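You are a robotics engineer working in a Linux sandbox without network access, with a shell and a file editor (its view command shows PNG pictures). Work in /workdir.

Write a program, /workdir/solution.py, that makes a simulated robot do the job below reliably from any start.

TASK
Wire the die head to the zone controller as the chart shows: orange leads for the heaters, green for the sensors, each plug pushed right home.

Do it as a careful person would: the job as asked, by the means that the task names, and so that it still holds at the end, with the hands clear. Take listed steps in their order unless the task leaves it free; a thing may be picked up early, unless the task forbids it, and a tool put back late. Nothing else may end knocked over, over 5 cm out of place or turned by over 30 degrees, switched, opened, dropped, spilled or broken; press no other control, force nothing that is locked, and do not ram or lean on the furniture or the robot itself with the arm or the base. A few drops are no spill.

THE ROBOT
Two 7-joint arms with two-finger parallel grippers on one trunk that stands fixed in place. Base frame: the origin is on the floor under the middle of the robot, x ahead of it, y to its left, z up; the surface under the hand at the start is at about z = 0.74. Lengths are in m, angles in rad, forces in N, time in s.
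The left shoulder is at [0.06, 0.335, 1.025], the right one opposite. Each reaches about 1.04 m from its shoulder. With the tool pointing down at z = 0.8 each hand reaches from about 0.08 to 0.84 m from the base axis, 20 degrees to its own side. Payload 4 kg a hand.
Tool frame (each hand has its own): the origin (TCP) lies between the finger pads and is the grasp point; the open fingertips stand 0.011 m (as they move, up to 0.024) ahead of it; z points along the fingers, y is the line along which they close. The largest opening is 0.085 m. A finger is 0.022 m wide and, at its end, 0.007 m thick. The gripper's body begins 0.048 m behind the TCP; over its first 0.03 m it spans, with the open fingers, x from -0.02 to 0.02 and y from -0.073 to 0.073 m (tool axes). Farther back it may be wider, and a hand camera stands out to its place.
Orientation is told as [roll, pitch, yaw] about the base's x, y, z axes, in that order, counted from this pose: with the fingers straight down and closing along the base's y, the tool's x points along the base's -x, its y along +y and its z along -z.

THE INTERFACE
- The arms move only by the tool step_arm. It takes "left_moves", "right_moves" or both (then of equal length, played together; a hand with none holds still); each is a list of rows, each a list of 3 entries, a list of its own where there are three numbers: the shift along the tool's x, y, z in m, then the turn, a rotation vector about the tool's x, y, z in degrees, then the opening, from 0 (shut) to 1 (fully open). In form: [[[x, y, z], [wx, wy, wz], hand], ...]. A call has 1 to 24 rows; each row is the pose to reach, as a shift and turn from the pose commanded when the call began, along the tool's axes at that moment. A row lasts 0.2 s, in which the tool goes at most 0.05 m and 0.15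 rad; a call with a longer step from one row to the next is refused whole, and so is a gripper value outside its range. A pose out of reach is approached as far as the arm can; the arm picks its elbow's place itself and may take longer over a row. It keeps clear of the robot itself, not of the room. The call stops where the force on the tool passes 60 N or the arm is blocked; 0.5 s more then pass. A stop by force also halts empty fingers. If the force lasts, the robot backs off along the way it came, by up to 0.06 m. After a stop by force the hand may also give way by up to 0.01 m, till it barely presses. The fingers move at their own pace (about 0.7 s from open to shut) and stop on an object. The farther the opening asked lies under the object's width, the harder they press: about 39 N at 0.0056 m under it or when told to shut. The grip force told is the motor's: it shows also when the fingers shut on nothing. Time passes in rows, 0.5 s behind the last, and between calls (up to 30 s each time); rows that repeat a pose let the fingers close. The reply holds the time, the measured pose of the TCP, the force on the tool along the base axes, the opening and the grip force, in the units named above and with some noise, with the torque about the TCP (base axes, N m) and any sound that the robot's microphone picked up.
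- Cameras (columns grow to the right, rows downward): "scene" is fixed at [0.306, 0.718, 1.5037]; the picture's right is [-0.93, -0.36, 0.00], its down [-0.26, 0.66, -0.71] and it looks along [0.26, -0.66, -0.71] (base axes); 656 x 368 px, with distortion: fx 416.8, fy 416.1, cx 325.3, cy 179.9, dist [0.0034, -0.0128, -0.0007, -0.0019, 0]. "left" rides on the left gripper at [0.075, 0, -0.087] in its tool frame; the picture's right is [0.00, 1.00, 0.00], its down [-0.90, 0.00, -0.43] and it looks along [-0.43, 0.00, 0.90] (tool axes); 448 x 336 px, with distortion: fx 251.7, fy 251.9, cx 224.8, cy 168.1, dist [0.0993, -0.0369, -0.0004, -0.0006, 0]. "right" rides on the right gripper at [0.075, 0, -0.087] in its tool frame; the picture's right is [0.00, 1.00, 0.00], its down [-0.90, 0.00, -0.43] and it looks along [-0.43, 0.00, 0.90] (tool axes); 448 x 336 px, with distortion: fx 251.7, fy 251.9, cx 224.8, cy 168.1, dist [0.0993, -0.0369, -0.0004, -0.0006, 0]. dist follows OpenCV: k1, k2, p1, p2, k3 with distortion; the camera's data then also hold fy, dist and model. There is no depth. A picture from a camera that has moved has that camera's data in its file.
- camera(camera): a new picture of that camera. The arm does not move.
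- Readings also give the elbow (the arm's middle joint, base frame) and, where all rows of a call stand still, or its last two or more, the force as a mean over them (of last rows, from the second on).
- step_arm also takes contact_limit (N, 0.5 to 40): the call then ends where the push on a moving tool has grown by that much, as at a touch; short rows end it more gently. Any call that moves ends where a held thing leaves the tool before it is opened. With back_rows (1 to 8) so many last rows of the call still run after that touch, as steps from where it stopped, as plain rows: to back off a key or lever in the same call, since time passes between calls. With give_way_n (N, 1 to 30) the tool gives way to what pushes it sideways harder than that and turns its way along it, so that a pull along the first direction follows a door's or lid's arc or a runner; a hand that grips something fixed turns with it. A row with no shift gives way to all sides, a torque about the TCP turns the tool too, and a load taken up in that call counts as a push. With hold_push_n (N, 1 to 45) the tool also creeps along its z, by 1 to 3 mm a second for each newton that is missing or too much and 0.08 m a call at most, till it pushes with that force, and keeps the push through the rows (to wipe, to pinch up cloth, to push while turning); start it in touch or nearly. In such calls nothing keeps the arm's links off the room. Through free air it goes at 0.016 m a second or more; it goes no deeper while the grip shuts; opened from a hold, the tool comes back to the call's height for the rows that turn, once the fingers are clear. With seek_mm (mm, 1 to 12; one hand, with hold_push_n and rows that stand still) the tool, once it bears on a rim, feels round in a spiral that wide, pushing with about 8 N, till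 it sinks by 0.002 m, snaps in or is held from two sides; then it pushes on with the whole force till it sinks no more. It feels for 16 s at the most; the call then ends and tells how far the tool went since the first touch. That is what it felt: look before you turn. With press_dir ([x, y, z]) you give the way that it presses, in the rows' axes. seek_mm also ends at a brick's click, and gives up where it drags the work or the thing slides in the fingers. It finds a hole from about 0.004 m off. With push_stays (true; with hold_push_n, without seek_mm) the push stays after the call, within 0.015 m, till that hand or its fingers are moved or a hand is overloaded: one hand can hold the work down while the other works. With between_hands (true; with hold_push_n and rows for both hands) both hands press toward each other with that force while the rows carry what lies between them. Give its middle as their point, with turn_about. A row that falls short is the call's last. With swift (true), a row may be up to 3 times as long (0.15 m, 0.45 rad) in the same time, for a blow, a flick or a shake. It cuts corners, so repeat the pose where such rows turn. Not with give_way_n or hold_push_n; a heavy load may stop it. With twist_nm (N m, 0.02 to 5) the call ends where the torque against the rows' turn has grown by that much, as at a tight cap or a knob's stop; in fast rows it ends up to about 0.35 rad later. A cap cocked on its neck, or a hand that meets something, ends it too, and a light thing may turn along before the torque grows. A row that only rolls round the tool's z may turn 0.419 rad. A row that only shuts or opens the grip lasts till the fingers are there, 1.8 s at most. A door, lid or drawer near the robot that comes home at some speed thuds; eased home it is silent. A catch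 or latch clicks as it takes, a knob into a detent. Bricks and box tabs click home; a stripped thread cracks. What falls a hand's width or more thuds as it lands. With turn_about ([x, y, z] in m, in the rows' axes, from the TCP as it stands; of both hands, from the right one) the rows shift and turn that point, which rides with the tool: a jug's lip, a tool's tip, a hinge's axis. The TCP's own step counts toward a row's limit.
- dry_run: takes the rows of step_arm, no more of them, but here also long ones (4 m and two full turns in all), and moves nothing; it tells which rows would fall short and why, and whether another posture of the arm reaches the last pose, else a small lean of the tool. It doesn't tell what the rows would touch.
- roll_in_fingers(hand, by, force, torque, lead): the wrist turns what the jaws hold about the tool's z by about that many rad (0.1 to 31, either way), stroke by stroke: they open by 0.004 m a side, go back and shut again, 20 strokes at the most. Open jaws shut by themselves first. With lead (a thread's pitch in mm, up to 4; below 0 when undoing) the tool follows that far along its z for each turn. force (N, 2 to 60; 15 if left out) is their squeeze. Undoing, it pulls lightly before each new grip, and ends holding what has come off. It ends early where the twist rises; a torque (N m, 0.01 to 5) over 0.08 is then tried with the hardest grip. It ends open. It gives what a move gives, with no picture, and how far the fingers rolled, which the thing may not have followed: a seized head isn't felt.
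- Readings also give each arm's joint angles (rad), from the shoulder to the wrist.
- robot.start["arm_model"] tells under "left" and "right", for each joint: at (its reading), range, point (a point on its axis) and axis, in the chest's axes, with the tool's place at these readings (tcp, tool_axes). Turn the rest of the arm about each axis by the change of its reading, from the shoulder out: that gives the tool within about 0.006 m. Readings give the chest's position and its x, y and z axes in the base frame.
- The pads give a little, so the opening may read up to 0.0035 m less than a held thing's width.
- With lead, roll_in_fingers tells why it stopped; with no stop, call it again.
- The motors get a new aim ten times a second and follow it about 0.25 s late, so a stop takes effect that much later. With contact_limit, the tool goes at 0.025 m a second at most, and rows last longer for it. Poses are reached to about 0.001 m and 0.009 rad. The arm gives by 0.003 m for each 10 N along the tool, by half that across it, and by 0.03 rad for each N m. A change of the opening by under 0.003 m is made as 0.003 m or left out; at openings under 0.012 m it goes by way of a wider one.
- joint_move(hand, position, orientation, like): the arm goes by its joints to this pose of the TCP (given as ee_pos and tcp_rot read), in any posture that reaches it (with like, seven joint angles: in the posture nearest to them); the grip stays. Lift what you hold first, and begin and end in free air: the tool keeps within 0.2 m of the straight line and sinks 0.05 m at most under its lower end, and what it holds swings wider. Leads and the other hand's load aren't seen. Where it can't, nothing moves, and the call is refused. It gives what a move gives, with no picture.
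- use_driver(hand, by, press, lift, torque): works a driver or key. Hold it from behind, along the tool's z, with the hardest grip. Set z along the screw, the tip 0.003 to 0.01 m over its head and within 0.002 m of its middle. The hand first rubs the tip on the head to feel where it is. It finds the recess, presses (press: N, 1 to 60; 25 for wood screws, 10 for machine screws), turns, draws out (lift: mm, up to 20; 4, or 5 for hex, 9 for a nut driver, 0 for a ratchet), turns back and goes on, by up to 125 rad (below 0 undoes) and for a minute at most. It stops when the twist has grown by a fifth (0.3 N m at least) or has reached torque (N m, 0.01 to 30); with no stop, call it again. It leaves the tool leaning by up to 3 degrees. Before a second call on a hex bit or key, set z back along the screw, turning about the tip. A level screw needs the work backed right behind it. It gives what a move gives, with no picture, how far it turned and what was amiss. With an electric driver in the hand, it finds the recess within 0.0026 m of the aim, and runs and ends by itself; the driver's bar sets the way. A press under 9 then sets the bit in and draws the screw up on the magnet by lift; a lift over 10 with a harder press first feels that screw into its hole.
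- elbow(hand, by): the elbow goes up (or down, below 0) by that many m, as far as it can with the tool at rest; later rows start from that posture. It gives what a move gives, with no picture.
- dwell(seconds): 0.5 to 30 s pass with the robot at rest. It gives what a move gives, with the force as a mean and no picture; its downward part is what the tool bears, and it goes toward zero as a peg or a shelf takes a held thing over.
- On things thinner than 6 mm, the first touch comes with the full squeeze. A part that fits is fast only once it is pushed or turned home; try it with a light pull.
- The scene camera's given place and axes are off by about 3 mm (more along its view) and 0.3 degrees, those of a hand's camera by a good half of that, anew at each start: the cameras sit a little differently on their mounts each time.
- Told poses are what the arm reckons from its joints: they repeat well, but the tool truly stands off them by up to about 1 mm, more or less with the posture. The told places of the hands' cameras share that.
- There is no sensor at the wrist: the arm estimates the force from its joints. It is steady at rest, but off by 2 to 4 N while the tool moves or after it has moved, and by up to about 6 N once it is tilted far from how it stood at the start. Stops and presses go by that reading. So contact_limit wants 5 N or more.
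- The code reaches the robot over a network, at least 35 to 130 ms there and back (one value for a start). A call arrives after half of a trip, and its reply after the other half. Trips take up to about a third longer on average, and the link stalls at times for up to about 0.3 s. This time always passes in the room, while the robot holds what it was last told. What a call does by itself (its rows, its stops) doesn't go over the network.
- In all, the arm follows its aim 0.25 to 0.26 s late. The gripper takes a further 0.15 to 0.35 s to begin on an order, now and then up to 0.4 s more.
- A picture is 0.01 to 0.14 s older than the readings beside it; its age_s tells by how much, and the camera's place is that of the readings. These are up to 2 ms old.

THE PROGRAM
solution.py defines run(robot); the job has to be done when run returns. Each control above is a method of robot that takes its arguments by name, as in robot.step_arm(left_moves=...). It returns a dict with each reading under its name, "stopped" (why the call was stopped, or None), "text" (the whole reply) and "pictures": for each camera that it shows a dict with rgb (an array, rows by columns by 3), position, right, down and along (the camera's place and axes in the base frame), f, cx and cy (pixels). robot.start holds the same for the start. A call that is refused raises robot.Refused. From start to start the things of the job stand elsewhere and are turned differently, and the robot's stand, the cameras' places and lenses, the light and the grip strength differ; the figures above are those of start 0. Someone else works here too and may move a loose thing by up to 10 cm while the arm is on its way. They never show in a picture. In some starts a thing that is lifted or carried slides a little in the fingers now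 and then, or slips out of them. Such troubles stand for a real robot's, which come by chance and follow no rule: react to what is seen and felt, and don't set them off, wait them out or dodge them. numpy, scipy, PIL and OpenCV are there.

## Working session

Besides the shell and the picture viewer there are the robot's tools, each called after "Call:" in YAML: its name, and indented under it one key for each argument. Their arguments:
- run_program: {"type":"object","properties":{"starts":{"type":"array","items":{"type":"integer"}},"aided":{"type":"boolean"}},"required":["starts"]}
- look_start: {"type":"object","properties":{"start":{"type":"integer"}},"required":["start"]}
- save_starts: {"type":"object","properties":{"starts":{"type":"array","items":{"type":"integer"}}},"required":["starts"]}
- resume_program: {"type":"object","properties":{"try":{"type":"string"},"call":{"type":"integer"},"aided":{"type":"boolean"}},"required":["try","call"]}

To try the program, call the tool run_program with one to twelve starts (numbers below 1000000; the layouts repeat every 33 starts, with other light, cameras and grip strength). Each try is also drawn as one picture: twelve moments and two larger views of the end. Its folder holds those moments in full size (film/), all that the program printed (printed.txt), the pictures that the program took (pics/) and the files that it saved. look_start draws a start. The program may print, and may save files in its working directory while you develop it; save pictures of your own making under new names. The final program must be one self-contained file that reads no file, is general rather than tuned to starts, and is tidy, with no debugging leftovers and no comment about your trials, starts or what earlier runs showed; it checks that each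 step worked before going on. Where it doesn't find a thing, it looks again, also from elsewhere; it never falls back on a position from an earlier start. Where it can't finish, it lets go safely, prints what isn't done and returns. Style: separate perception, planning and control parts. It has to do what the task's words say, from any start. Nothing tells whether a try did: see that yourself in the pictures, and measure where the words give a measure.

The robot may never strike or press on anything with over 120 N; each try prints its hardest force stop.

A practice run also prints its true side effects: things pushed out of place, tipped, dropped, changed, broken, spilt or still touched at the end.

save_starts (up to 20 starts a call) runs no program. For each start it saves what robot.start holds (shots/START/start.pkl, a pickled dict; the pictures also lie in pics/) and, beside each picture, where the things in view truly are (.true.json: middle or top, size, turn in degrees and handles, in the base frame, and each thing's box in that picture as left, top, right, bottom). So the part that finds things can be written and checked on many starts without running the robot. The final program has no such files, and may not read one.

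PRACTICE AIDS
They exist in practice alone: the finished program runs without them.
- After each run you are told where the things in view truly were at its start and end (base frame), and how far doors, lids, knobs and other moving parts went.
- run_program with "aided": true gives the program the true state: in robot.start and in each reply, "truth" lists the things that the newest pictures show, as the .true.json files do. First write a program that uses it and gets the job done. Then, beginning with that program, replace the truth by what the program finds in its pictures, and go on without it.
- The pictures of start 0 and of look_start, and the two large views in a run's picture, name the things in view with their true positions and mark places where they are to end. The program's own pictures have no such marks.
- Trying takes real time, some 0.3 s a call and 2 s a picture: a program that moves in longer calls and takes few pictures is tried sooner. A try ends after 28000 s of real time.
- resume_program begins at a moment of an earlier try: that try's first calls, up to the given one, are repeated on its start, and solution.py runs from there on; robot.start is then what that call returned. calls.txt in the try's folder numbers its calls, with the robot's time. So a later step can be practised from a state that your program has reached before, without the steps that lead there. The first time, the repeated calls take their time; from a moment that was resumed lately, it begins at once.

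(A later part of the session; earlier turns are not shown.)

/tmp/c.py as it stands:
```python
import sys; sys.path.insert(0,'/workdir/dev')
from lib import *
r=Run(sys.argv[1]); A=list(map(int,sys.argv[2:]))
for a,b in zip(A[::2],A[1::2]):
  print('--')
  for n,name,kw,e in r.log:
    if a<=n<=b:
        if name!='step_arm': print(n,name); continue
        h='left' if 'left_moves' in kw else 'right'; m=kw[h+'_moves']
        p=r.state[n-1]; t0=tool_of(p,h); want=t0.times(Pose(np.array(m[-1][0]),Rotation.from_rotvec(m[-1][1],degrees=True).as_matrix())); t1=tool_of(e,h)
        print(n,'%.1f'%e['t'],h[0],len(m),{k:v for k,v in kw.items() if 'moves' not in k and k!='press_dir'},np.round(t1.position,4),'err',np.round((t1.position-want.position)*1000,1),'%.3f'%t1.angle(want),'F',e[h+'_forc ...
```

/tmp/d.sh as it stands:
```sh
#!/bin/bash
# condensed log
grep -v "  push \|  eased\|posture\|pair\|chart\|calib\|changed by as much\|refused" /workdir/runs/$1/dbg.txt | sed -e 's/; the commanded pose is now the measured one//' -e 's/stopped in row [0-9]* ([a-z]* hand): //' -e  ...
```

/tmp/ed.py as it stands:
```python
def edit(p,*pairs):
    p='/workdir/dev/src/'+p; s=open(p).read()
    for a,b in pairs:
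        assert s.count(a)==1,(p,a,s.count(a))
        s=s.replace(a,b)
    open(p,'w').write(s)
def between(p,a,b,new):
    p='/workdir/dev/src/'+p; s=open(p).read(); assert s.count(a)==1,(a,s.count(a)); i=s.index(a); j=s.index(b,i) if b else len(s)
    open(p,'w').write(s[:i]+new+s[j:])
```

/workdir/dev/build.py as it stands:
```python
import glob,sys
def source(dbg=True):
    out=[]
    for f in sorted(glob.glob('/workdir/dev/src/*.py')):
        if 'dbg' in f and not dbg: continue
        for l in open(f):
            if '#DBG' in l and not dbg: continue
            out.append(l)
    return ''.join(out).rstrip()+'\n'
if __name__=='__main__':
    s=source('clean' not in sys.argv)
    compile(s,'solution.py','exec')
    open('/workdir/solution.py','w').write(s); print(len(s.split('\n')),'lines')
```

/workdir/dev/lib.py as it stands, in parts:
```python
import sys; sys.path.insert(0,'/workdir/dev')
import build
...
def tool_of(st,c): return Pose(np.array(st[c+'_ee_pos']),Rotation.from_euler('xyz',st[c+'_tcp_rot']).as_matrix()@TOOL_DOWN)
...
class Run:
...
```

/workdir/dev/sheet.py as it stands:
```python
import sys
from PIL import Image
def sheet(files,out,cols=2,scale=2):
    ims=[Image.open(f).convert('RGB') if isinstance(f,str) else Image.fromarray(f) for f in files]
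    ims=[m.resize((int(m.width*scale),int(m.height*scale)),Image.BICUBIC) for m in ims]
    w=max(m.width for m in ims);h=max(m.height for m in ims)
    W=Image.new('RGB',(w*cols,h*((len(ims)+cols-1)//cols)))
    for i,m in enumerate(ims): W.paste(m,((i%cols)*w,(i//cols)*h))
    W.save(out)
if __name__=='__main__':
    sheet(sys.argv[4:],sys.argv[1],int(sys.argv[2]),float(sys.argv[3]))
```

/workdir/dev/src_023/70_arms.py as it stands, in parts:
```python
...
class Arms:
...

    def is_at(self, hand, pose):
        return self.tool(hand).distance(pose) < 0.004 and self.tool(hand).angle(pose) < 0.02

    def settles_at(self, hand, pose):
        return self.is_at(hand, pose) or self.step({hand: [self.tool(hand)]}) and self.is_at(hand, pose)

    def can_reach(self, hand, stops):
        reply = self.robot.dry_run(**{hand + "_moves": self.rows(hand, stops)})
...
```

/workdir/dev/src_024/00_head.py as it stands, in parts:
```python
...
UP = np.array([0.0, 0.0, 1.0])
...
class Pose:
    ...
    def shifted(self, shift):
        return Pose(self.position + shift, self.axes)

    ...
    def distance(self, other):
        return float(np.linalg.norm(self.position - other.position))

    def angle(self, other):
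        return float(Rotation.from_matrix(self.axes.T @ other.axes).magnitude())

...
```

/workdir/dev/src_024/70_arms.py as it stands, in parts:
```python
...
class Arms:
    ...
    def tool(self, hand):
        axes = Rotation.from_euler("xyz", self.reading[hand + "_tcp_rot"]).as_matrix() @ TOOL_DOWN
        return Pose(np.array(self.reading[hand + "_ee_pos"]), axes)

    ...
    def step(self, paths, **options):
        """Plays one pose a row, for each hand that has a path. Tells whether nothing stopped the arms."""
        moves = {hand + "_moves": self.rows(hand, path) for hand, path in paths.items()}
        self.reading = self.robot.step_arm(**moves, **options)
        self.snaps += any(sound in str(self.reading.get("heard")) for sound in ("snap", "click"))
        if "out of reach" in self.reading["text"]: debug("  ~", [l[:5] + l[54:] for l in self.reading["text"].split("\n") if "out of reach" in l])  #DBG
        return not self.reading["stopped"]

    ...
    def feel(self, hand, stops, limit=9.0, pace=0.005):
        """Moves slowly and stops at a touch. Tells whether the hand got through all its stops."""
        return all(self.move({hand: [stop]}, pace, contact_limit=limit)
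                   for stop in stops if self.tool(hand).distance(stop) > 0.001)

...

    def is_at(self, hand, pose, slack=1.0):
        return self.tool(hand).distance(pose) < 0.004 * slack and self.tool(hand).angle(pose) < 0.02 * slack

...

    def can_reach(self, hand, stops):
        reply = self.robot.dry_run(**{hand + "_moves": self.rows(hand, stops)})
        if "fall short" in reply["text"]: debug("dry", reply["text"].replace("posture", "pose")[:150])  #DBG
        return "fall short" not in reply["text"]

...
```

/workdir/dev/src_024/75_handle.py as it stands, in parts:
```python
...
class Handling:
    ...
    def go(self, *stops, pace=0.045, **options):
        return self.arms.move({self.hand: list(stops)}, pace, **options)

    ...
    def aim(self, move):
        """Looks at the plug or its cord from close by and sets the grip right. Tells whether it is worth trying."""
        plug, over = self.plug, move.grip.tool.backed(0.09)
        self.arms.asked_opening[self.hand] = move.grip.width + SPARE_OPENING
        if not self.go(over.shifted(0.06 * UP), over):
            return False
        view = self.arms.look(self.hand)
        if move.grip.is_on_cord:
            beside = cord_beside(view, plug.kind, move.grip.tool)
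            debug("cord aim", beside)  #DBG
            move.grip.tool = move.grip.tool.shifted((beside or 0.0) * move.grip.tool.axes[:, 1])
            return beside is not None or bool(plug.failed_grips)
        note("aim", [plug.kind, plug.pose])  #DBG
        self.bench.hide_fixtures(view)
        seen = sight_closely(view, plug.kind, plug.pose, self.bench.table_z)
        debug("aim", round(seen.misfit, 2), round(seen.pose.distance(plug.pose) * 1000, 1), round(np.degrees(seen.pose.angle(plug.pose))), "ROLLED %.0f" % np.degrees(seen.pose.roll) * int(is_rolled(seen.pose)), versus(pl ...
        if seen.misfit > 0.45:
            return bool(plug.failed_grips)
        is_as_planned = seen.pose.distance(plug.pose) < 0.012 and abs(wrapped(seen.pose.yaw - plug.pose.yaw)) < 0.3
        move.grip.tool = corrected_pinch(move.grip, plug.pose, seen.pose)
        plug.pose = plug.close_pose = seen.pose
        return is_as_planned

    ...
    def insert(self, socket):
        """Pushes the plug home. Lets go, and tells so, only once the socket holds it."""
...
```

Call:
run_program:
  starts: [143,176,209,242,107,140,135,168,139,108,53,114]
  aided: true

```text
start 143: the program ran to its end; ended at 1316 s after 806 calls; force stops 0; side effects: none; picture: runs/024_start143/film.png
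truly, at the start (base frame, m): orange heater lead middle [0.481, 0.327, 0.744]; orange heater plug middle [0.622, 0.321, 0.749], turned -98.0 degrees; orange heater plug middle [0.61, 0.234, 0.749], turned -98.0 degrees; green sensor lead middle [0.416, 0.149, 0.743]; green sensor plug middle [0.532, 0.255, 0.747], turned -60.0 degrees; green sensor plug middle [0.564, 0.174, 0.747], turned -70.0 degrees; orange heater lead middle [0.4, 0.05, 0.743]; orange heater plug middle [0.541, 0.112, 0.749], turned -83.0 degrees; orange heater plug middle [0.552, 0.024, 0.749], turned -83.0 degrees; green sensor lead middle [0.458, -0.092, 0.743]; green sensor plug middle [0.595, -0.021, 0.747], turned -79.0 degrees; green sensor plug middle [0.611, -0.106, 0.747], turned -79.0 degrees; orange heater lead middle [0.42, -0.263, 0.743]; orange heater plug middle [0.529, -0.153, 0.749], turned -62.0 degrees; orange heater plug middle [0.567, -0.23, 0.749], turned -63.0 degrees; green sensor lead middle [0.481, -0.319, 0.743]
truly, at the end (base frame, m): orange heater lead middle [0.531, 0.059, 0.766]; orange heater plug middle [0.652, 0.183, 0.79], turned -90.0 degrees; orange heater plug middle [0.652, -0.045, 0.79], turned -90.0 degrees; green sensor lead middle [0.53, 0.03, 0.771]; green sensor plug middle [0.652, -0.091, 0.79], turned -90.0 degrees; green sensor plug middle [0.653, 0.137, 0.79], turned -90.0 degrees; orange heater lead middle [0.563, 0.063, 0.766]; orange heater plug middle [0.652, 0.275, 0.79], turned -90.0 degrees; orange heater plug middle [0.652, -0.137, 0.79], turned -90.0 degrees; green sensor lead middle [0.559, 0.018, 0.764]; green sensor plug middle [0.653, 0.229, 0.79], turned -90.0 degrees; green sensor plug middle [0.652, -0.183, 0.79], turned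 -90.0 degrees; orange heater lead middle [0.552, -0.057, 0.768]; orange heater plug middle [0.652, 0.091, 0.79], turned -90.0 degrees; orange heater plug middle [0.652, -0.229, 0.79], turned -90.0 degrees; green sensor lead middle [0.549, -0.124, 0.775]
fails 2 shifts 6 extra pushes 3
All plugs are home.

start 176: the program ran to its end; ended at 1408 s after 875 calls; force stops 0; side effects: none; picture: runs/024_start176/film.png
truly, at the start (base frame, m): orange heater lead middle [0.481, 0.327, 0.744]; orange heater plug middle [0.622, 0.321, 0.749], turned -98.0 degrees; orange heater plug middle [0.61, 0.234, 0.749], turned -98.0 degrees; green sensor lead middle [0.416, 0.149, 0.743]; green sensor plug middle [0.532, 0.255, 0.747], turned -60.0 degrees; green sensor plug middle [0.564, 0.174, 0.747], turned -70.0 degrees; orange heater lead middle [0.4, 0.05, 0.743]; orange heater plug middle [0.541, 0.112, 0.749], turned -83.0 degrees; orange heater plug middle [0.552, 0.024, 0.749], turned -83.0 degrees; green sensor lead middle [0.458, -0.092, 0.743]; green sensor plug middle [0.595, -0.021, 0.747], turned -79.0 degrees; green sensor plug middle [0.611, -0.106, 0.747], turned -79.0 degrees; orange heater lead middle [0.42, -0.263, 0.743]; orange heater plug middle [0.529, -0.153, 0.749], turned -62.0 degrees; orange heater plug middle [0.567, -0.23, 0.749], turned -63.0 degrees; green sensor lead middle [0.481, -0.319, 0.743]
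truly, at the end (base frame, m): orange heater lead middle [0.527, 0.077, 0.758]; orange heater plug middle [0.652, 0.183, 0.79], turned -90.0 degrees; orange heater plug middle [0.652, -0.045, 0.79], turned -90.0 degrees; green sensor lead middle [0.536, 0.046, 0.769]; green sensor plug middle [0.652, -0.091, 0.79], turned -91.0 degrees; green sensor plug middle [0.652, 0.137, 0.79], turned -90.0 degrees; orange heater lead middle [0.559, 0.068, 0.762]; orange heater plug middle [0.652, 0.275, 0.789], turned -90.0 degrees; orange heater plug middle [0.652, -0.137, 0.79], turned -90.0 degrees; green sensor lead middle [0.559, 0.023, 0.762]; green sensor plug middle [0.652, 0.229, 0.79], turned -90.0 degrees; green sensor plug middle [0.652, -0.183, 0.79], turned -90.0 degrees; orange heater lead middle [0.55, -0.056, 0.765]; orange heater plug middle [0.652, 0.091, 0.79], turned -90.0 degrees; orange heater plug middle [0.652, -0.229, 0.79], turned -91.0 degrees; green sensor lead middle [0.548, -0.124, 0.772]
fails 0 shifts 8 extra pushes 6
All plugs are home.

start 209: the program ran to its end; ended at 2022 s after 1295 calls; force stops 0; side effects: none; picture: runs/024_start209/film.png
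truly, at the start (base frame, m): orange heater lead middle [0.481, 0.327, 0.744]; orange heater plug middle [0.622, 0.321, 0.749], turned -98.0 degrees; orange heater plug middle [0.61, 0.234, 0.749], turned -98.0 degrees; green sensor lead middle [0.416, 0.149, 0.743]; green sensor plug middle [0.532, 0.255, 0.747], turned -60.0 degrees; green sensor plug middle [0.564, 0.174, 0.747], turned -70.0 degrees; orange heater lead middle [0.4, 0.05, 0.743]; orange heater plug middle [0.541, 0.112, 0.749], turned -83.0 degrees; orange heater plug middle [0.552, 0.025, 0.749], turned -83.0 degrees; green sensor lead middle [0.458, -0.092, 0.743]; green sensor plug middle [0.595, -0.021, 0.747], turned -79.0 degrees; green sensor plug middle [0.611, -0.106, 0.747], turned -79.0 degrees; orange heater lead middle [0.42, -0.263, 0.743]; orange heater plug middle [0.529, -0.153, 0.749], turned -62.0 degrees; orange heater plug middle [0.567, -0.229, 0.749], turned -63.0 degrees; green sensor lead middle [0.482, -0.319, 0.743]
truly, at the end (base frame, m): orange heater lead middle [0.519, 0.102, 0.75]; orange heater plug middle [0.61, 0.283, 0.749], turned -57.0 degrees; orange heater plug middle [0.65, -0.045, 0.789], turned -91.0 degrees; green sensor lead middle [0.524, 0.056, 0.766]; green sensor plug middle [0.652, 0.137, 0.79], turned -90.0 degrees; green sensor plug middle [0.651, -0.091, 0.79], turned -90.0 degrees; orange heater lead middle [0.486, 0.105, 0.755]; orange heater plug middle [0.645, 0.274, 0.789], turned -89.0 degrees; orange heater plug middle [0.333, -0.072, 0.749], turned -22.0 degrees; green sensor lead middle [0.557, 0.022, 0.762]; green sensor plug middle [0.65, 0.229, 0.79], turned -90.0 degrees; green sensor plug middle [0.652, -0.183, 0.79],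 turned -90.0 degrees; orange heater lead middle [0.551, -0.058, 0.765]; orange heater plug middle [0.652, 0.091, 0.79], turned -90.0 degrees; green sensor lead middle [0.548, -0.125, 0.773]; green sensor plug middle [0.652, 0.045, 0.79], turned -90.0 degrees
Stopped: too many tries have failed
fails 12 shifts 11 extra pushes 0
Not done: heater socket 2 of the controller is empty; heater socket 2 of the die head is empty

start 242: the program ran to its end; ended at 2134 s after 1318 calls; force stops 0; side effects: none; picture: runs/024_start242/film.png
truly, at the start (base frame, m): orange heater lead middle [0.481, 0.327, 0.744]; orange heater plug middle [0.622, 0.321, 0.749], turned -98.0 degrees; orange heater plug middle [0.61, 0.234, 0.749], turned -98.0 degrees; green sensor lead middle [0.416, 0.149, 0.743]; green sensor plug middle [0.532, 0.255, 0.747], turned -60.0 degrees; green sensor plug middle [0.564, 0.174, 0.747], turned -70.0 degrees; orange heater lead middle [0.4, 0.05, 0.743]; orange heater plug middle [0.541, 0.112, 0.749], turned -83.0 degrees; orange heater plug middle [0.552, 0.024, 0.749], turned -83.0 degrees; green sensor lead middle [0.458, -0.092, 0.743]; green sensor plug middle [0.595, -0.021, 0.747], turned -79.0 degrees; green sensor plug middle [0.611, -0.106, 0.747], turned -79.0 degrees; orange heater lead middle [0.42, -0.263, 0.743]; orange heater plug middle [0.529, -0.153, 0.749], turned -62.0 degrees; orange heater plug middle [0.567, -0.23, 0.749], turned -63.0 degrees; green sensor lead middle [0.481, -0.319, 0.743]
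truly, at the end (base frame, m): orange heater lead middle [0.579, 0.109, 0.762]; orange heater plug middle [0.652, 0.183, 0.79], turned -90.0 degrees; orange heater plug middle [0.652, -0.045, 0.79], turned -90.0 degrees; green sensor lead middle [0.534, 0.094, 0.763]; green sensor plug middle [0.652, -0.091, 0.79], turned -91.0 degrees; green sensor plug middle [0.54, 0.323, 0.755], turned -36.0 degrees; orange heater lead middle [0.564, 0.075, 0.766]; orange heater plug middle [0.652, 0.275, 0.79], turned -90.0 degrees; orange heater plug middle [0.652, -0.137, 0.79], turned -91.0 degrees; green sensor lead middle [0.557, 0.014, 0.768]; green sensor plug middle [0.652, 0.228, 0.79], turned -89.0 degrees; green sensor plug middle [0.652, -0.183, 0.79], turned -90.0 degrees; orange heater lead middle [0.548, -0.051, 0.764]; orange heater plug middle [0.645, 0.09, 0.789], turned -88.0 degrees; orange heater plug middle [0.646, -0.228, 0.789], turned -94.0 degrees; green sensor lead middle [0.545, -0.118, 0.77]
Stopped: too many tries have failed
fails 1 shifts 17 extra pushes 0
Not done: sensor socket 2 of the controller is empty

start 107: the program ran to its end; ended at 1159 s after 742 calls; force stops 0; side effects: none; picture: runs/024_start107/film.png
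truly, at the start (base frame, m): orange heater lead middle [0.499, 0.286, 0.743]; orange heater plug middle [0.639, 0.348, 0.749], turned -82.0 degrees; orange heater plug middle [0.651, 0.263, 0.749], turned -82.0 degrees; green sensor lead middle [0.4, 0.105, 0.743]; green sensor plug middle [0.545, 0.158, 0.747], turned -81.0 degrees; green sensor plug middle [0.549, 0.071, 0.747], turned -86.0 degrees; orange heater lead middle [0.398, -0.013, 0.743]; orange heater plug middle [0.542, 0.025, 0.749], turned -84.0 degrees; orange heater plug middle [0.548, -0.06, 0.749], turned -96.0 degrees; green sensor lead middle [0.304, -0.15, 0.742]; green sensor plug middle [0.452, -0.107, 0.747], turned -89.0 degrees; green sensor plug middle [0.452, -0.193, 0.747], turned -90.0 degrees; orange heater lead middle [0.358, -0.261, 0.743]; orange heater plug middle [0.513, -0.253, 0.749], turned -105.0 degrees; orange heater plug middle [0.49, -0.337, 0.749], turned -105.0 degrees; green sensor lead middle [0.369, -0.416, 0.743]
truly, at the end (base frame, m): orange heater lead middle [0.489, -0.029, 0.766]; orange heater plug middle [0.602, -0.145, 0.79], turned -90.0 degrees; orange heater plug middle [0.602, 0.083, 0.79], turned -90.0 degrees; green sensor lead middle [0.506, -0.079, 0.769]; green sensor plug middle [0.603, 0.129, 0.79], turned -90.0 degrees; green sensor plug middle [0.602, -0.283, 0.79], turned -90.0 degrees; orange heater lead middle [0.506, -0.034, 0.766]; orange heater plug middle [0.602, 0.175, 0.79], turned -90.0 degrees; orange heater plug middle [0.602, -0.237, 0.79], turned -90.0 degrees; green sensor lead middle [0.474, -0.06, 0.758]; green sensor plug middle [0.602, 0.037, 0.79], turned -90.0 degrees; green sensor plug middle [0.602, -0.191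, 0.79], turned -90.0 degrees; orange heater lead middle [0.479, -0.17, 0.762]; orange heater plug middle [0.602, -0.009, 0.79], turned -90.0 degrees; orange heater plug middle [0.602, -0.329, 0.79], turned -90.0 degrees; green sensor lead middle [0.493, -0.217, 0.775]
fails 1 shifts 3 extra pushes 3
All plugs are home.

start 140: the program ran to its end; ended at 1088 s after 724 calls; force stops 0; side effects: none; picture: runs/024_start140/film.png
truly, at the start (base frame, m): orange heater lead middle [0.499, 0.286, 0.743]; orange heater plug middle [0.639, 0.348, 0.749], turned -82.0 degrees; orange heater plug middle [0.651, 0.263, 0.749], turned -82.0 degrees; green sensor lead middle [0.4, 0.105, 0.743]; green sensor plug middle [0.545, 0.158, 0.747], turned -81.0 degrees; green sensor plug middle [0.549, 0.071, 0.747], turned -86.0 degrees; orange heater lead middle [0.398, -0.013, 0.743]; orange heater plug middle [0.542, 0.025, 0.749], turned -84.0 degrees; orange heater plug middle [0.548, -0.06, 0.749], turned -96.0 degrees; green sensor lead middle [0.304, -0.15, 0.742]; green sensor plug middle [0.452, -0.107, 0.747], turned -89.0 degrees; green sensor plug middle [0.452, -0.193, 0.747], turned -90.0 degrees; orange heater lead middle [0.358, -0.261, 0.743]; orange heater plug middle [0.513, -0.253, 0.749], turned -105.0 degrees; orange heater plug middle [0.49, -0.337, 0.749], turned -105.0 degrees; green sensor lead middle [0.369, -0.416, 0.743]
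truly, at the end (base frame, m): orange heater lead middle [0.489, -0.029, 0.766]; orange heater plug middle [0.602, -0.145, 0.79], turned -90.0 degrees; orange heater plug middle [0.602, 0.083, 0.79], turned -90.0 degrees; green sensor lead middle [0.506, -0.078, 0.769]; green sensor plug middle [0.602, 0.129, 0.79], turned -90.0 degrees; green sensor plug middle [0.602, -0.283, 0.79], turned -90.0 degrees; orange heater lead middle [0.507, -0.033, 0.766]; orange heater plug middle [0.602, 0.175, 0.79], turned -90.0 degrees; orange heater plug middle [0.602, -0.237, 0.79], turned -90.0 degrees; green sensor lead middle [0.475, -0.058, 0.758]; green sensor plug middle [0.602, 0.037, 0.79], turned -90.0 degrees; green sensor plug middle [0.602, -0.191, 0.79], turned -90.0 degrees; orange heater lead middle [0.479, -0.169, 0.76]; orange heater plug middle [0.602, -0.009, 0.79], turned -90.0 degrees; orange heater plug middle [0.602, -0.329, 0.789], turned -90.0 degrees; green sensor lead middle [0.493, -0.217, 0.775]
fails 0 shifts 3 extra pushes 4
All plugs are home.

start 135: the program ran to its end; ended at 1080 s after 696 calls; force stops 0; side effects: none; picture: runs/024_start135/film.png
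truly, at the start (base frame, m): orange heater lead middle [0.495, 0.319, 0.743]; orange heater plug middle [0.633, 0.387, 0.749], turned -80.0 degrees; orange heater plug middle [0.647, 0.301, 0.749], turned -80.0 degrees; green sensor lead middle [0.441, 0.165, 0.743]; green sensor plug middle [0.593, 0.192, 0.747], turned -96.0 degrees; green sensor plug middle [0.584, 0.107, 0.747], turned -96.0 degrees; orange heater lead middle [0.467, 0.02, 0.743]; orange heater plug middle [0.614, 0.066, 0.749], turned -89.0 degrees; orange heater plug middle [0.615, -0.021, 0.749], turned -89.0 degrees; green sensor lead middle [0.468, -0.101, 0.743]; green sensor plug middle [0.619, -0.069, 0.747], turned -94.0 degrees; green sensor plug middle [0.612, -0.155, 0.747], turned -94.0 degrees; orange heater lead middle [0.381, -0.227, 0.743]; orange heater plug middle [0.532, -0.199, 0.749], turned -96.0 degrees; orange heater plug middle [0.523, -0.285, 0.749], turned -96.0 degrees; green sensor lead middle [0.53, -0.503, 0.743]
truly, at the end (base frame, m): orange heater lead middle [0.532, 0.02, 0.767]; orange heater plug middle [0.652, -0.095, 0.79], turned -90.0 degrees; orange heater plug middle [0.652, 0.133, 0.79], turned -90.0 degrees; green sensor lead middle [0.557, -0.026, 0.766]; green sensor plug middle [0.652, 0.179, 0.79], turned -90.0 degrees; green sensor plug middle [0.652, -0.233, 0.79], turned -90.0 degrees; orange heater lead middle [0.563, 0.013, 0.77]; orange heater plug middle [0.652, 0.225, 0.79], turned -89.0 degrees; orange heater plug middle [0.652, -0.187, 0.789], turned -90.0 degrees; green sensor lead middle [0.518, -0.03, 0.758]; green sensor plug middle [0.652, 0.087, 0.79], turned -90.0 degrees; green sensor plug middle [0.652, -0.141, 0.79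], turned -90.0 degrees; orange heater lead middle [0.529, -0.12, 0.764]; orange heater plug middle [0.652, 0.041, 0.79], turned -90.0 degrees; orange heater plug middle [0.652, -0.279, 0.79], turned -90.0 degrees; green sensor lead middle [0.53, -0.163, 0.764]
fails 0 shifts 2 extra pushes 4
All plugs are home.

start 168: the program ran to its end; ended at 1722 s after 1160 calls; force stops 0; side effects: none; picture: runs/024_start168/film.png
truly, at the start (base frame, m): orange heater lead middle [0.495, 0.319, 0.743]; orange heater plug middle [0.633, 0.387, 0.749], turned -80.0 degrees; orange heater plug middle [0.647, 0.301, 0.749], turned -80.0 degrees; green sensor lead middle [0.441, 0.165, 0.743]; green sensor plug middle [0.593, 0.192, 0.747], turned -96.0 degrees; green sensor plug middle [0.584, 0.107, 0.747], turned -96.0 degrees; orange heater lead middle [0.467, 0.02, 0.743]; orange heater plug middle [0.614, 0.066, 0.749], turned -89.0 degrees; orange heater plug middle [0.615, -0.021, 0.749], turned -89.0 degrees; green sensor lead middle [0.468, -0.101, 0.743]; green sensor plug middle [0.618, -0.069, 0.747], turned -94.0 degrees; green sensor plug middle [0.612, -0.155, 0.747], turned -94.0 degrees; orange heater lead middle [0.381, -0.227, 0.743]; orange heater plug middle [0.532, -0.199, 0.749], turned -96.0 degrees; orange heater plug middle [0.523, -0.285, 0.749], turned -96.0 degrees; green sensor lead middle [0.529, -0.503, 0.743]
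truly, at the end (base frame, m): orange heater lead middle [0.54, 0.019, 0.763]; orange heater plug middle [0.651, -0.095, 0.789], turned -91.0 degrees; orange heater plug middle [0.652, 0.133, 0.789], turned -89.0 degrees; green sensor lead middle [0.556, -0.027, 0.763]; green sensor plug middle [0.652, 0.179, 0.79], turned -89.0 degrees; green sensor plug middle [0.646, -0.233, 0.788], turned -90.0 degrees; orange heater lead middle [0.558, 0.02, 0.762]; orange heater plug middle [0.652, 0.225, 0.79], turned -89.0 degrees; orange heater plug middle [0.652, -0.187, 0.79], turned -90.0 degrees; green sensor lead middle [0.518, -0.028, 0.757]; green sensor plug middle [0.652, 0.087, 0.79], turned -90.0 degrees; green sensor plug middle [0.652, -0.141, 0.79], turned -90.0 degrees; orange heater lead middle [0.528, -0.12, 0.762]; orange heater plug middle [0.651, 0.041, 0.789], turned -91.0 degrees; orange heater plug middle [0.652, -0.279, 0.79], turned -90.0 degrees; green sensor lead middle [0.541, -0.166, 0.776]
fails 0 shifts 6 extra pushes 14
Not done: the plug in sensor socket 2 of the die head is not known to be right home

start 139: the program ran to its end; ended at 2031 s after 1199 calls; force stops 0; side effects: none; picture: runs/024_start139/film.png
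truly, at the start (base frame, m): orange heater lead middle [0.518, 0.422, 0.743]; orange heater plug middle [0.642, 0.513, 0.749], turned -70.0 degrees; orange heater plug middle [0.671, 0.432, 0.749], turned -70.0 degrees; green sensor lead middle [0.416, 0.229, 0.743]; green sensor plug middle [0.564, 0.296, 0.747], turned -78.0 degrees; green sensor plug middle [0.56, 0.208, 0.747], turned -82.0 degrees; orange heater lead middle [0.397, 0.133, 0.743]; orange heater plug middle [0.536, 0.166, 0.749], turned -98.0 degrees; orange heater plug middle [0.551, 0.08, 0.749], turned -95.0 degrees; green sensor lead middle [0.411, -0.047, 0.743]; green sensor plug middle [0.552, 0.012, 0.747], turned -83.0 degrees; green sensor plug middle [0.562, -0.073, 0.747], turned -83.0 degrees; orange heater lead middle [0.395, -0.206, 0.743]; orange heater plug middle [0.533, -0.141, 0.749], turned -81.0 degrees; orange heater plug middle [0.547, -0.226, 0.749], turned -81.0 degrees; green sensor lead middle [0.458, -0.326, 0.743]
truly, at the end (base frame, m): orange heater lead middle [0.557, 0.113, 0.772]; orange heater plug middle [0.652, -0.087, 0.79], turned -90.0 degrees; orange heater plug middle [0.646, 0.323, 0.789], turned -86.0 degrees; green sensor lead middle [0.572, -0.005, 0.766]; green sensor plug middle [0.652, -0.133, 0.79], turned -91.0 degrees; green sensor plug middle [0.567, 0.045, 0.756], turned 172.0 degrees; orange heater lead middle [0.551, -0.02, 0.759]; orange heater plug middle [0.652, 0.141, 0.79], turned -90.0 degrees; orange heater plug middle [0.652, -0.179, 0.79], turned -90.0 degrees; green sensor lead middle [0.537, 0.109, 0.758]; green sensor plug middle [0.651, 0.277, 0.79], turned -85.0 degrees; green sensor plug middle [0.652, -0.04, 0.79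], turned -93.0 degrees; orange heater lead middle [0.565, 0.102, 0.783]; orange heater plug middle [0.651, 0.005, 0.791], turned -91.0 degrees; orange heater plug middle [0.652, 0.233, 0.79], turned -90.0 degrees; green sensor lead middle [0.589, -0.016, 0.793]
Stopped: too many tries have failed
fails 15 shifts 7 extra pushes 0
Not done: sensor socket 2 of the controller is empty

start 108: the program ran to its end; ended at 1891 s after 1158 calls; force stops 0; side effects: none; picture: runs/024_start108/film.png
truly, at the start (base frame, m): orange heater lead middle [0.599, 0.431, 0.743]; orange heater plug middle [0.752, 0.443, 0.749], turned -102.0 degrees; orange heater plug middle [0.734, 0.358, 0.749], turned -102.0 degrees; green sensor lead middle [0.491, 0.197, 0.743]; green sensor plug middle [0.634, 0.248, 0.747], turned -84.0 degrees; green sensor plug middle [0.644, 0.162, 0.747], turned -84.0 degrees; orange heater lead middle [0.467, 0.158, 0.743]; orange heater plug middle [0.613, 0.205, 0.749], turned -88.0 degrees; orange heater plug middle [0.615, 0.119, 0.749], turned -88.0 degrees; green sensor lead middle [0.398, 0.012, 0.742]; green sensor plug middle [0.543, 0.063, 0.747], turned -87.0 degrees; green sensor plug middle [0.548, -0.023, 0.747], turned -87.0 degrees; orange heater lead middle [0.468, -0.169, 0.743]; orange heater plug middle [0.622, -0.169, 0.749], turned -107.0 degrees; orange heater plug middle [0.597, -0.252, 0.749], turned -107.0 degrees; green sensor lead middle [0.518, -0.321, 0.743]
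truly, at the end (base frame, m): orange heater lead middle [0.613, 0.067, 0.777]; orange heater plug middle [0.702, -0.137, 0.789], turned -91.0 degrees; orange heater plug middle [0.702, 0.275, 0.79], turned -89.0 degrees; green sensor lead middle [0.607, 0.022, 0.762]; green sensor plug middle [0.701, 0.229, 0.79], turned -89.0 degrees; orange heater lead middle [0.564, 0.071, 0.76]; orange heater plug middle [0.702, 0.183, 0.79], turned -90.0 degrees; orange heater plug middle [0.699, -0.045, 0.79], turned -90.0 degrees; green sensor lead middle [0.566, 0.022, 0.755]; green sensor plug middle [0.697, 0.137, 0.789], turned -90.0 degrees; orange heater lead middle [0.55, -0.003, 0.767]; orange heater plug middle [0.702, 0.091, 0.79], turned -90.0 degrees; orange heater plug middle [0.593, -0.14, 0.749], turned 69.0 degrees; green sensor lead middle [0.604, -0.115, 0.774]; green sensor plug middle [0.702, -0.275, 0.79], turned -90.0 degrees; green sensor plug middle [0.701, 0.045, 0.79], turned -90.0 degrees
Stopped: too many tries have failed
fails 8 shifts 13 extra pushes 0
Not done: heater socket 3 of the die head is empty

start 53: the program ran to its end; ended at 1089 s after 679 calls; force stops 0; side effects: none; picture: runs/024_start53/film.png
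truly, at the start (base frame, m): orange heater lead middle [0.588, 0.518, 0.743]; orange heater plug middle [0.738, 0.486, 0.749], turned -118.0 degrees; orange heater plug middle [0.697, 0.41, 0.749], turned -118.0 degrees; green sensor lead middle [0.436, 0.201, 0.743]; green sensor plug middle [0.558, 0.297, 0.747], turned -70.0 degrees; green sensor plug middle [0.588, 0.217, 0.747], turned -74.0 degrees; orange heater lead middle [0.453, 0.116, 0.744]; orange heater plug middle [0.596, 0.15, 0.749], turned -89.0 degrees; orange heater plug middle [0.604, 0.08, 0.749], turned -97.0 degrees; green sensor lead middle [0.372, -0.013, 0.742]; green sensor plug middle [0.517, 0.038, 0.747], turned -87.0 degrees; green sensor plug middle [0.522, -0.048, 0.747], turned -87.0 degrees; orange heater lead middle [0.433, -0.18, 0.744]; orange heater plug middle [0.576, -0.121, 0.749], turned -81.0 degrees; orange heater plug middle [0.582, -0.206, 0.749], turned -94.0 degrees; green sensor lead middle [0.492, -0.267, 0.743]
truly, at the end (base frame, m): orange heater lead middle [0.533, 0.127, 0.774]; orange heater plug middle [0.652, 0.005, 0.79], turned -90.0 degrees; orange heater plug middle [0.652, 0.233, 0.79], turned -90.0 degrees; green sensor lead middle [0.555, 0.073, 0.77]; green sensor plug middle [0.653, 0.279, 0.79], turned -90.0 degrees; green sensor plug middle [0.652, -0.133, 0.79], turned -90.0 degrees; orange heater lead middle [0.557, 0.118, 0.763]; orange heater plug middle [0.652, 0.325, 0.79], turned -90.0 degrees; orange heater plug middle [0.652, -0.087, 0.789], turned -90.0 degrees; green sensor lead middle [0.517, 0.07, 0.758]; green sensor plug middle [0.653, 0.187, 0.79], turned -90.0 degrees; green sensor plug middle [0.652, -0.041, 0.79],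 turned -90.0 degrees; orange heater lead middle [0.53, -0.021, 0.762]; orange heater plug middle [0.652, 0.141, 0.79], turned -90.0 degrees; orange heater plug middle [0.652, -0.179, 0.79], turned -90.0 degrees; green sensor lead middle [0.541, -0.066, 0.776]
fails 0 shifts 1 extra pushes 6
All plugs are home.

start 114: the program ran to its end; ended at 1921 s after 1170 calls; force stops 0; side effects: none; picture: runs/024_start114/film.png
truly, at the start (base frame, m): orange heater lead middle [0.408, 0.305, 0.744]; orange heater plug middle [0.53, 0.401, 0.749], turned -67.0 degrees; orange heater plug middle [0.56, 0.316, 0.749], turned -69.0 degrees; green sensor lead middle [0.403, 0.202, 0.743]; green sensor plug middle [0.54, 0.257, 0.747], turned -86.0 degrees; green sensor plug middle [0.559, 0.174, 0.747], turned -85.0 degrees; orange heater lead middle [0.431, 0.086, 0.743]; orange heater plug middle [0.584, 0.108, 0.749], turned -95.0 degrees; orange heater plug middle [0.57, 0.023, 0.749], turned -101.0 degrees; green sensor lead middle [0.374, -0.017, 0.743]; green sensor plug middle [0.523, -0.025, 0.747], turned -105.0 degrees; green sensor plug middle [0.503, -0.108, 0.747], turned -112.0 degrees; orange heater lead middle [0.461, -0.201, 0.743]; orange heater plug middle [0.609, -0.16, 0.749], turned -91.0 degrees; orange heater plug middle [0.608, -0.246, 0.749], turned -91.0 degrees; green sensor lead middle [0.392, -0.368, 0.743]
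truly, at the end (base frame, m): orange heater lead middle [0.555, 0.068, 0.768]; orange heater plug middle [0.652, 0.275, 0.79], turned -89.0 degrees; orange heater plug middle [0.65, -0.136, 0.79], turned -92.0 degrees; green sensor lead middle [0.516, -0.084, 0.76]; green sensor plug middle [0.534, 0.0, 0.755], turned -137.0 degrees; green sensor plug middle [0.652, -0.183, 0.79], turned -90.0 degrees; orange heater lead middle [0.519, 0.06, 0.754]; orange heater plug middle [0.65, 0.182, 0.79], turned -89.0 degrees; orange heater plug middle [0.652, -0.045, 0.79], turned -90.0 degrees; green sensor lead middle [0.52, 0.01, 0.759]; green sensor plug middle [0.652, 0.137, 0.79], turned -90.0 degrees; green sensor plug middle [0.652, -0.091, 0.79], turned -90.0 degrees; orange heater lead middle [0.532, -0.067, 0.76]; orange heater plug middle [0.652, 0.091, 0.79], turned -90.0 degrees; orange heater plug middle [0.652, -0.229, 0.79], turned -90.0 degrees; green sensor lead middle [0.547, -0.117, 0.771]
Stopped: too many tries have failed
fails 8 shifts 12 extra pushes 0
Not done: sensor socket 1 of the controller is empty
```

```bash
cd /workdir; cat > /tmp/nm.py <<'E'
import sys,glob; sys.path.insert(0,'/workdir/dev')
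from lib import *
for d in sorted(glob.glob('/workdir/runs/024*')):
    R=Run(d.split('/')[-1]); out=[]
    txt=open(d+'/dbg.txt').read()
    for n,name,kw,e in R.log:
        if name=='step_arm' and kw.get('contact_limit')==9.0:
            h='left' if 'left_moves' in kw else 'right'; m=kw[h+'_moves']
            if len(m)==2 and m[0]==m[1] and np.linalg.norm(m[0][0])>0.0035 and len(R.log[n-2][2].get(h+'_moves',[]))==1:
                t0=tool_of(R.state[n-1],h); sh=t0.axes@m[0][0]
                out.append('%d%s%s'%(n,'P' if '#%d] pushed'%(n-3) in txt else '',(sh*1000).round().astype(int).tolist()))
    print(d[-8:],len(out),sum('P' in o for o in out),' '.join(out[:7]).replace(', ',','))
E
python3 /tmp/nm.py; /tmp/d.sh 024_start135 | grep -A3 "pushed" | grep -v held | head -24; python3 /tmp/c.py 024_start135 53 62
```

```text
start107 4 4 268P[-11,3,1] 350P[-12,-1,-2] 536P[-6,1,-7] 725P[-11,1,-2]
start108 12 11 137P[-11,-1,0] 283P[-6,0,-2] 320P[-9,-1,0] 328P[-7,0,-8] 339P[-11,-1,-2] 402P[-11,2,-1] 466P[-11,2,-3]
start114 7 6 312P[-11,3,0] 353P[-11,0,-2] 496P[-11,-1,-1] 601P[-12,-2,-2] 715P[-9,0,-1] 807P[-12,-1,-2] 1007[3,2,5]
start135 8 8 94P[-11,-1,-1] 163P[-11,3,-1] 241P[-10,1,-2] 281P[-10,-1,-2] 361P[-9,2,-2] 481P[-8,-3,-7] 641P[-11,1,-2]
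start139 6 4 231P[-10,-1,-2] 351P[-12,-1,-2] 815P[-8,1,0] 1102P[-11,-1,-2] 1193[-1,2,-4] 1197[2,-4,8]
start140 8 7 190P[-9,0,-2] 249[-3,-1,-3] 313P[-9,-1,1] 321P[-11,0,-3] 330P[-10,1,-4] 428P[-11,-1,-1] 639P[-11,0,-2]
start143 2 2 388P[-12,-1,-3] 428P[-11,2,-3]
start168 15 14 95P[-12,1,-1] 123[-3,1,-6] 166P[-11,1,0] 236P[-12,2,-2] 339P[-11,2,-2] 512P[-10,-1,-2] 552P[-11,-3,0]
start176 10 9 336P[-11,-1,-2] 353[3,0,-4] 380P[-11,-3,-4] 418P[-10,-1,0] 457P[-11,-2,-2] 496P[-11,0,0] 718P[-10,1,-2]
start209 12 10 61[-4,1,1] 151P[-10,-1,-1] 191P[-10,0,0] 259P[-12,0,0] 354P[-11,-1,-2] 523[0,-1,-4] 694P[-10,-1,-2]
start242 13 10 34[2,2,-3] 164P[-10,-1,-1] 286[0,-1,-5] 415P[-11,-1,0] 534P[-12,-1,-1] 575P[-11,1,-2] 639P[-11,1,-2]
_start53 9 8 122P[-11,-1,-1] 162P[-9,1,-3] 202P[-7,0,-7] 240P[-11,-1,0] 283P[-11,1,-3] 287[-4,0,1] 366P[-10,2,-1]
#54 pushed [ 5.3 -0.2 -0.1] [-21. 2. 3.] 1
#56 in [ 0.3 -2.2 0. ] 1
#69 == plug 8 sensor [-0.082 0.156] -6 -> 9 right lean 12 entry [0. 0.] risk 0.00 cost -7.01
#72 aim 0.08 0.1 0 [ 1.5 -0. 0.6] yaw -0 tilt 90
--
#91 pushed [ 5.7 0.1 -0.2] [-20. -0. 4.] 1
#94 in [ 4.8 -2.3 -0.2] 1
#107 == plug 0 heater [-0.05 0.114] 0 -> [-0.118 0.06 ] left lean 12 entry [0. 0.] risk 0.00 cost 2.44
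#110 aim 0.05 0.9 1 [-0.1 -1.5 0.6] yaw -0 tilt 90
--
#160 pushed [ 7.7 -0.1 -0.1] [-22. -1. 3.] 1
#163 ~ step_arm None pop
#163 in [14.4 0.2 -1.6] 1
#176 EMPTY sensor socket 1 of the die head [(0.0), (0.18028456), (0.0), (0.0)]
--
#199 pushed [ 5.9 0.4 -0.3] [-20. 1. 3.] 1
#201 in [ 0.6 -1.9 -0.5] 1
#214 == plug 10 sensor [-0.026 -0.087] 1 -> 7 right lean 22 entry [0. 0.] risk 0.00 cost -6.97
#217 aim 0.08 1.2 1 [-0.6 -0.8 0.6] yaw -0 tilt 90
--
#238 pushed [ 4.3 -0.4 -0.7] [-21. -1. 3.] 1
#241 in [ 2.6 -2. -0.1] 1
#254 == plug 1 heater [-0.016 0.35 ] 10 -> 2 left lean 22 entry [0. 0.] risk 0.00 cost 0.73
#257 aim 0.11 0.9 0 [-1. -1.9 0.6] yaw 0 tilt 90
--
53 84.5 l 1 {} [0.6431 0.1784 0.8099] err [-3.4 -0.2  0.1] 0.003 F [-19.0, -1.9, 2.2] w 0.0249   
54 85.3 l 1 {} [0.6431 0.1784 0.81  ] err [-1.3 -0.3 -0.4] 0.005 F [-22.0, -0.8, 3.1] w 0.0249   
55 86.7 l 4 {} [0.643  0.1785 0.8099] err [12.1  1.3  3. ] 0.027 F [-0.1, -3.0, 0.3] w 0.0249   [-0.063, 0.908, -0.635, 1.463, -2.351, -0.826, -0.85]
56 87.5 l 1 {} [0.643  0.1785 0.8099] err [0. 0. 0.] 0.000 F [0.1, -3.0, 0.4] w 0.0249   
57 88.7 l 1 {} [0.6431 0.1784 0.8101] err [ 0.1 -0.1  0.2] 0.006 F [0.2, -2.7, 0.4] w 0.0368   
58 89.9 l 3 {} [0.6372 0.179  0.839 ] err [ 0.2  0.7 -0.5] 0.000 F [2.0, -2.5, 0.9] w 0.0368   
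59 95.4 l 7 {'contact_limit': 6.0} [0.5666 0.1787 0.9342] err [-0.6 -0.2 -0.2] 0.000 F [0.6, -1.9, 0.2] w 0.0368   
60 97.0 l 5 {} [0.4715 0.0912 1.0353] err [-0.5 -0.3 -0.1] 0.003 F [-0.2, -1.8, 1.6] w 0.0368   
61 99.2 l 8 {} [0.4725 0.0917 1.0361] err [0.5 0.2 0.7] 0.003 F [0.5, -2.0, 1.6] w 0.0853   
62 camera
```

```bash
cd /workdir; cat > /tmp/nm.py <<'E'
import sys,glob,re; sys.path.insert(0,'/workdir/dev')
from lib import *
for d in sorted(glob.glob('/workdir/runs/024*')):
    R=Run(d.split('/')[-1]); L=[(int(re.search(r'#(\d+)\]',l).group(1)),l.split('] ',1)[1][:14].strip()) for l in open(d+'/dbg.txt') if re.match(r'\[\d+ #',l) and '~' not in l]
    txt=open(d+'/dbg.txt').read()
    for n,name,kw,e in R.log:
        if name=='step_arm' and kw.get('contact_limit')==9.0:
            h='left' if 'left_moves' in kw else 'right'; m=kw[h+'_moves']
            if len(m)==2 and m[0]==m[1] and np.linalg.norm(m[0][0])>0.0035 and len(R.log[n-2][2].get(h+'_moves',[]))==1 and '#%d] pushed'%(n-3) not in txt:
                t0=tool_of(R.state[n-1],h); sh=t0.axes@m[0][0]; before=[x for x in L if x[0]<n][-1]; after=([x for x in L if x[0]>=n]+[None])[0]
                k=R.log[n-3][2]
                print(d[-8:],n,(sh*1000).round(),'z',t0.position[2].round(3),'F',R.state[n-1][h+'_force'],len(k.get(h+'_moves',[])),k.get('contact_limit'),before,after,'moved',(1000*(tool_of(e,h).position-t0.position)).round())
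E
python3 /tmp/nm.py
```

```text
start108 942 [ 3. -1.  7.] z 0.792 F [-0.9, -1.6, -2.0] 3 None (938, 'shut 0.0') (943, 'FAILED') moved [ 2. -1.  8.]
start114 1007 [3. 2. 5.] z 0.794 F [-0.6, 0.9, -3.6] 3 None (1002, 'TUG [2.4 0.8 0') (1008, 'FAILED') moved [3. 2. 6.]
start139 1193 [-1.  2. -4.] z 0.772 F [1.7, -2.5, 6.7] 5 9.0 (1184, 'shut 0.0256') None moved [-1.  2. -1.]
start139 1197 [ 2. -4.  8.] z 0.792 F [-0.4, 0.2, -1.2] 3 None (1184, 'shut 0.0256') None moved [ 1. -4.  8.]
start140 249 [-3. -1. -3.] z 0.858 F [-0.2, -1.0, -0.9] 19 None (245, '== plug 8 sens') (250, 'aim 0.09 2.6 0') moved [-4. -0. -4.]
start168 123 [-3.  1. -6.] z 0.777 F [3.0, -1.2, 8.2] 4 9.0 (117, 'shut 0.0029') (137, 'moved 2 [-0.13') moved [-0.  1. -0.]
start176 353 [ 3.  0. -4.] z 0.855 F [-0.6, -0.5, 0.0] 17 None (349, '== plug 8 sens') (354, 'aim 0.11 0.8 0') moved [ 4.  0. -4.]
start209 61 [-4.  1.  1.] z 0.855 F [-0.6, 2.5, 0.3] 17 None (57, '== plug 8 sens') (62, 'aim 0.07 1.3 0') moved [-4.  1.  1.]
start209 523 [ 0. -1. -4.] z 0.765 F [-1.4, 1.5, 9.8] 5 9.0 (519, 'aim 1.26 0.0 0') (523, 'down [-0.2  0.') moved [ 0. -0.  0.]
start242 34 [ 2.  2. -3.] z 0.859 F [-0.2, -0.9, -0.1] 14 None (30, '== plug 11 sen') (35, 'aim 0.07 0.8 1') moved [ 2.  3. -3.]
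start242 286 [-0. -1. -5.] z 0.86 F [0.0, 0.3, 0.7] 18 None (282, '== plug 8 sens') (287, 'aim 0.08 2.3 1') moved [-0. -2. -5.]
start242 1145 [ 1. -1. -4.] z 0.86 F [0.4, 0.4, 0.1] 16 None (1141, '== plug 8 sens') (1146, 'cord aim 0.002') moved [ 2. -0. -4.]
_start53 287 [-4.  0.  1.] z 0.838 F [0.4, 0.7, 1.6] 3 None (283, 'in [ 6.3 -1.3') (298, '== plug 3 heat') moved [-4. -0.  1.]
```

```bash
cd /workdir; python3 - <<'E'
import sys; sys.path.insert(0,'/tmp')
from ed import *
between('70_arms.py','    def is_at(self, hand, pose, slack=1.0):','    def can_reach','''    def is_at(self, hand, pose):
        return self.tool(hand).distance(pose) < 0.004 and self.tool(hand).angle(pose) < 0.02

    def settles_at(self, hand, pose):
        return self.is_at(hand, pose) or self.step({hand: [self.tool(hand)]}) and self.is_at(hand, pose)

''')
edit('75_handle.py',('''        if not self.go(over.shifted(0.06 * UP), over):
            return False
''','''        self.go(over.shifted(0.06 * UP), over)
        if self.arms.reading["stopped"] or self.tool.distance(over) > 0.01:
            return False
'''))
E
diff dev/src/70_arms.py dev/src_023/70_arms.py; /tmp/e.sh 024_start242 | grep -v "contact" | cut -c1-120 | tail -62
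```

```text
#812 10 S [-0.075 -0.337] -73 -> 11 right 12 cost 0.57
#838 ~ step_arm None pop
#851 EMPTY S socket 3 of the die head [(0.0), (0.0), (0.0)]
#851 moved 8 [-0.17 0.19] [-0.18 0.19] 24 0.08 ROLLED -45 
#851 moved 10 [-0.01 -0.27] [-0.02 -0.28] -8 0.04 
#851 10 S [-0.024 -0.281] -8 -> [-0.178 -0.244] left 22 entry [-15. 0.] CORD risk 0.34 cost 3.61
#860 shut 0.0027
#877 moved 7 [-0.119 -0.42] [-0.15 -0.351 ] -61 0.03 
#877 moved 8 [-0.18 0.19] [-0.18 0.19] 23 0.08 ROLLED -45 
#877 moved 10 [-0.13 -0.25] [-0.11 -0.28] -55 0.03 
#877 10 S [-0.111 -0.284] -55 -> 5 right 12 cost 0.66
#895 touch [14. 0.1 -0.4] [-1. -0. -1.]
#896 SEEK 5 [ 7.9 -0.2 0.7] 0
#918 7 S [-0.151 -0.349] -69 -> 11 right 12 cost -6.72
#959 moved 8 [-0.18 0.19] [-0.18 0.19] 24 0.09 ROLLED -45 
#959 11 S [-0.032 0.219] 33 -> [-0.157 0.121] right 22 entry [ 0. -25.] CORD risk 1.79 cost 3.18
#968 shut 0.0027
#985 moved 8 [-0.18 0.19] [-0.17 0.197 ] 28 0.08 ROLLED 15 
#985 moved 11 [-0.073 0.15] [-0.08 0.17] 32 0.06 
#985 11 S [-0.087 0.171] 32 -> 1 left 22 risk 1.82 cost -0.17
#994 CORRECT 1.9
#1003 touch [10.2 0.3 -0.5] [ 2. 0. -2.]
#1009 pushed [ 4. -0.5 -0.2] [-20. 2. 2.] 0
#1015 WIGGLE 21.0 [ 0.4 0. -0.1] [-21. 2. 5.]
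#1024 CLING [-1. -1.4 -3.9] [0.62 0.22 0.85]
#1025 CLING [-0.9 -2.3 -3.3] [0.622 0.22 0.85]
#1026 CLING [-0.9 -2. -5.6] [0.62 0.22 0.85]
#1027 ~ step_arm None pop, thud
#1036 EMPTY H socket 2 of the controller [(0.32849103), (0.0), (0.0), (0.11188105)]
#1036 moved 8 [-0.17 0.197 ] [-0.164 0.20] 43 0.08 ROLLED -45 
#1048 moved 2 [-0.01 0.18] [-0.31 0.07] -165 0.10 
#1048 moved 8 [-0.164 0.20] [-0.16 0.20] 43 0.08 ROLLED -45 
#1048 EXTRA survey 12 []
#1048 2 H [-0.316 0.078] -165 -> [-0.215 -0.03 ] right 12 cost -5.61
#1075 moved 2 [-0.215 -0.03 ] [-0.20 -0.01] 89 0.10 
#1075 moved 8 [-0.16 0.20] [-0.16 0.20] 42 0.09 ROLLED -45 
#1075 2 H [-0.207 -0.013] 89 -> 2 left 12 risk 2.00 cost 1.72
#1115 moved 8 [-0.16 0.20] [-0.16 0.20] 41 0.08 ROLLED -45 
#1115 8 S [-0.164 0.201] 41 -> [-0.309 0.113] right 3 entry [ 0. 25.] CORD risk 0.23 cost 4.14
#1124 shut 0.002
#1141 moved 6 [-0.11 0.29] [-0.15 0.23] 53 0.07 
#1141 moved 8 [-0.22 0.09] [-0.16 0.19] 25 0.12 ROLLED -30 
#1141 8 S [-0.166 0.197] 25 -> [-0.286 0.095] right 3 entry [-30. 45.] CORD risk 0.37 cost 2.86
#1152 shut 0.0024
#1169 moved 6 [-0.15 0.23] [-0.166 0.19] 26 0.06 
#1169 moved 8 [-0.20 0.131 ] [-0.21 0.19] 63 0.07 
#1169 6 S [-0.166 0.195] 26 -> [-0.291 0.064] right 3 entry [ 0. 25.] CORD risk 0.23 cost 2.06
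#1178 shut 0.0027
#1195 moved 6 [-0.18 0.10] [-0.24 0.15] 85 0.03 
#1195 moved 8 [-0.21 0.19] [-0.166 0.195] 25 0.05 
#1195 6 S [-0.246 0.157] 85 -> 7 left 33 entry [ 0. 25.] risk 0.23 cost 1.00
#1238 8 S [-0.166 0.195] 25 -> 3 right 22 entry [-30. 45.] risk 0.37 cost -5.93
#1248 CORRECT 5.2
#1257 touch [12.7 0. -0.6] [-2. -0. -2.]
#1258 SEEK 5 [13.1 -2.9 -2.3] 0
#1261 pushed [-0.5 -0.3 -1.6] [-20. -4. 3.] 0
#1270 touch [12.7 -0.5 -0.8] [-1. 0. -1.]
#1271 SEEK 10 [12.8 -0.4 0.4] 0
#1278 pushed [-0.6 -0.8 -2.6] [-20. -2. 1.] 0
#1288 FAILED
#1298 moved 8 [-0.16 0.19] [-0.21 0.22] 52 0.05 ROLLED -75 
#1298 8 S [-0.216 0.228] 52 -> [-0.117 0.321] right 12 entry [35. 0.] risk 0.18 cost -4.12
```

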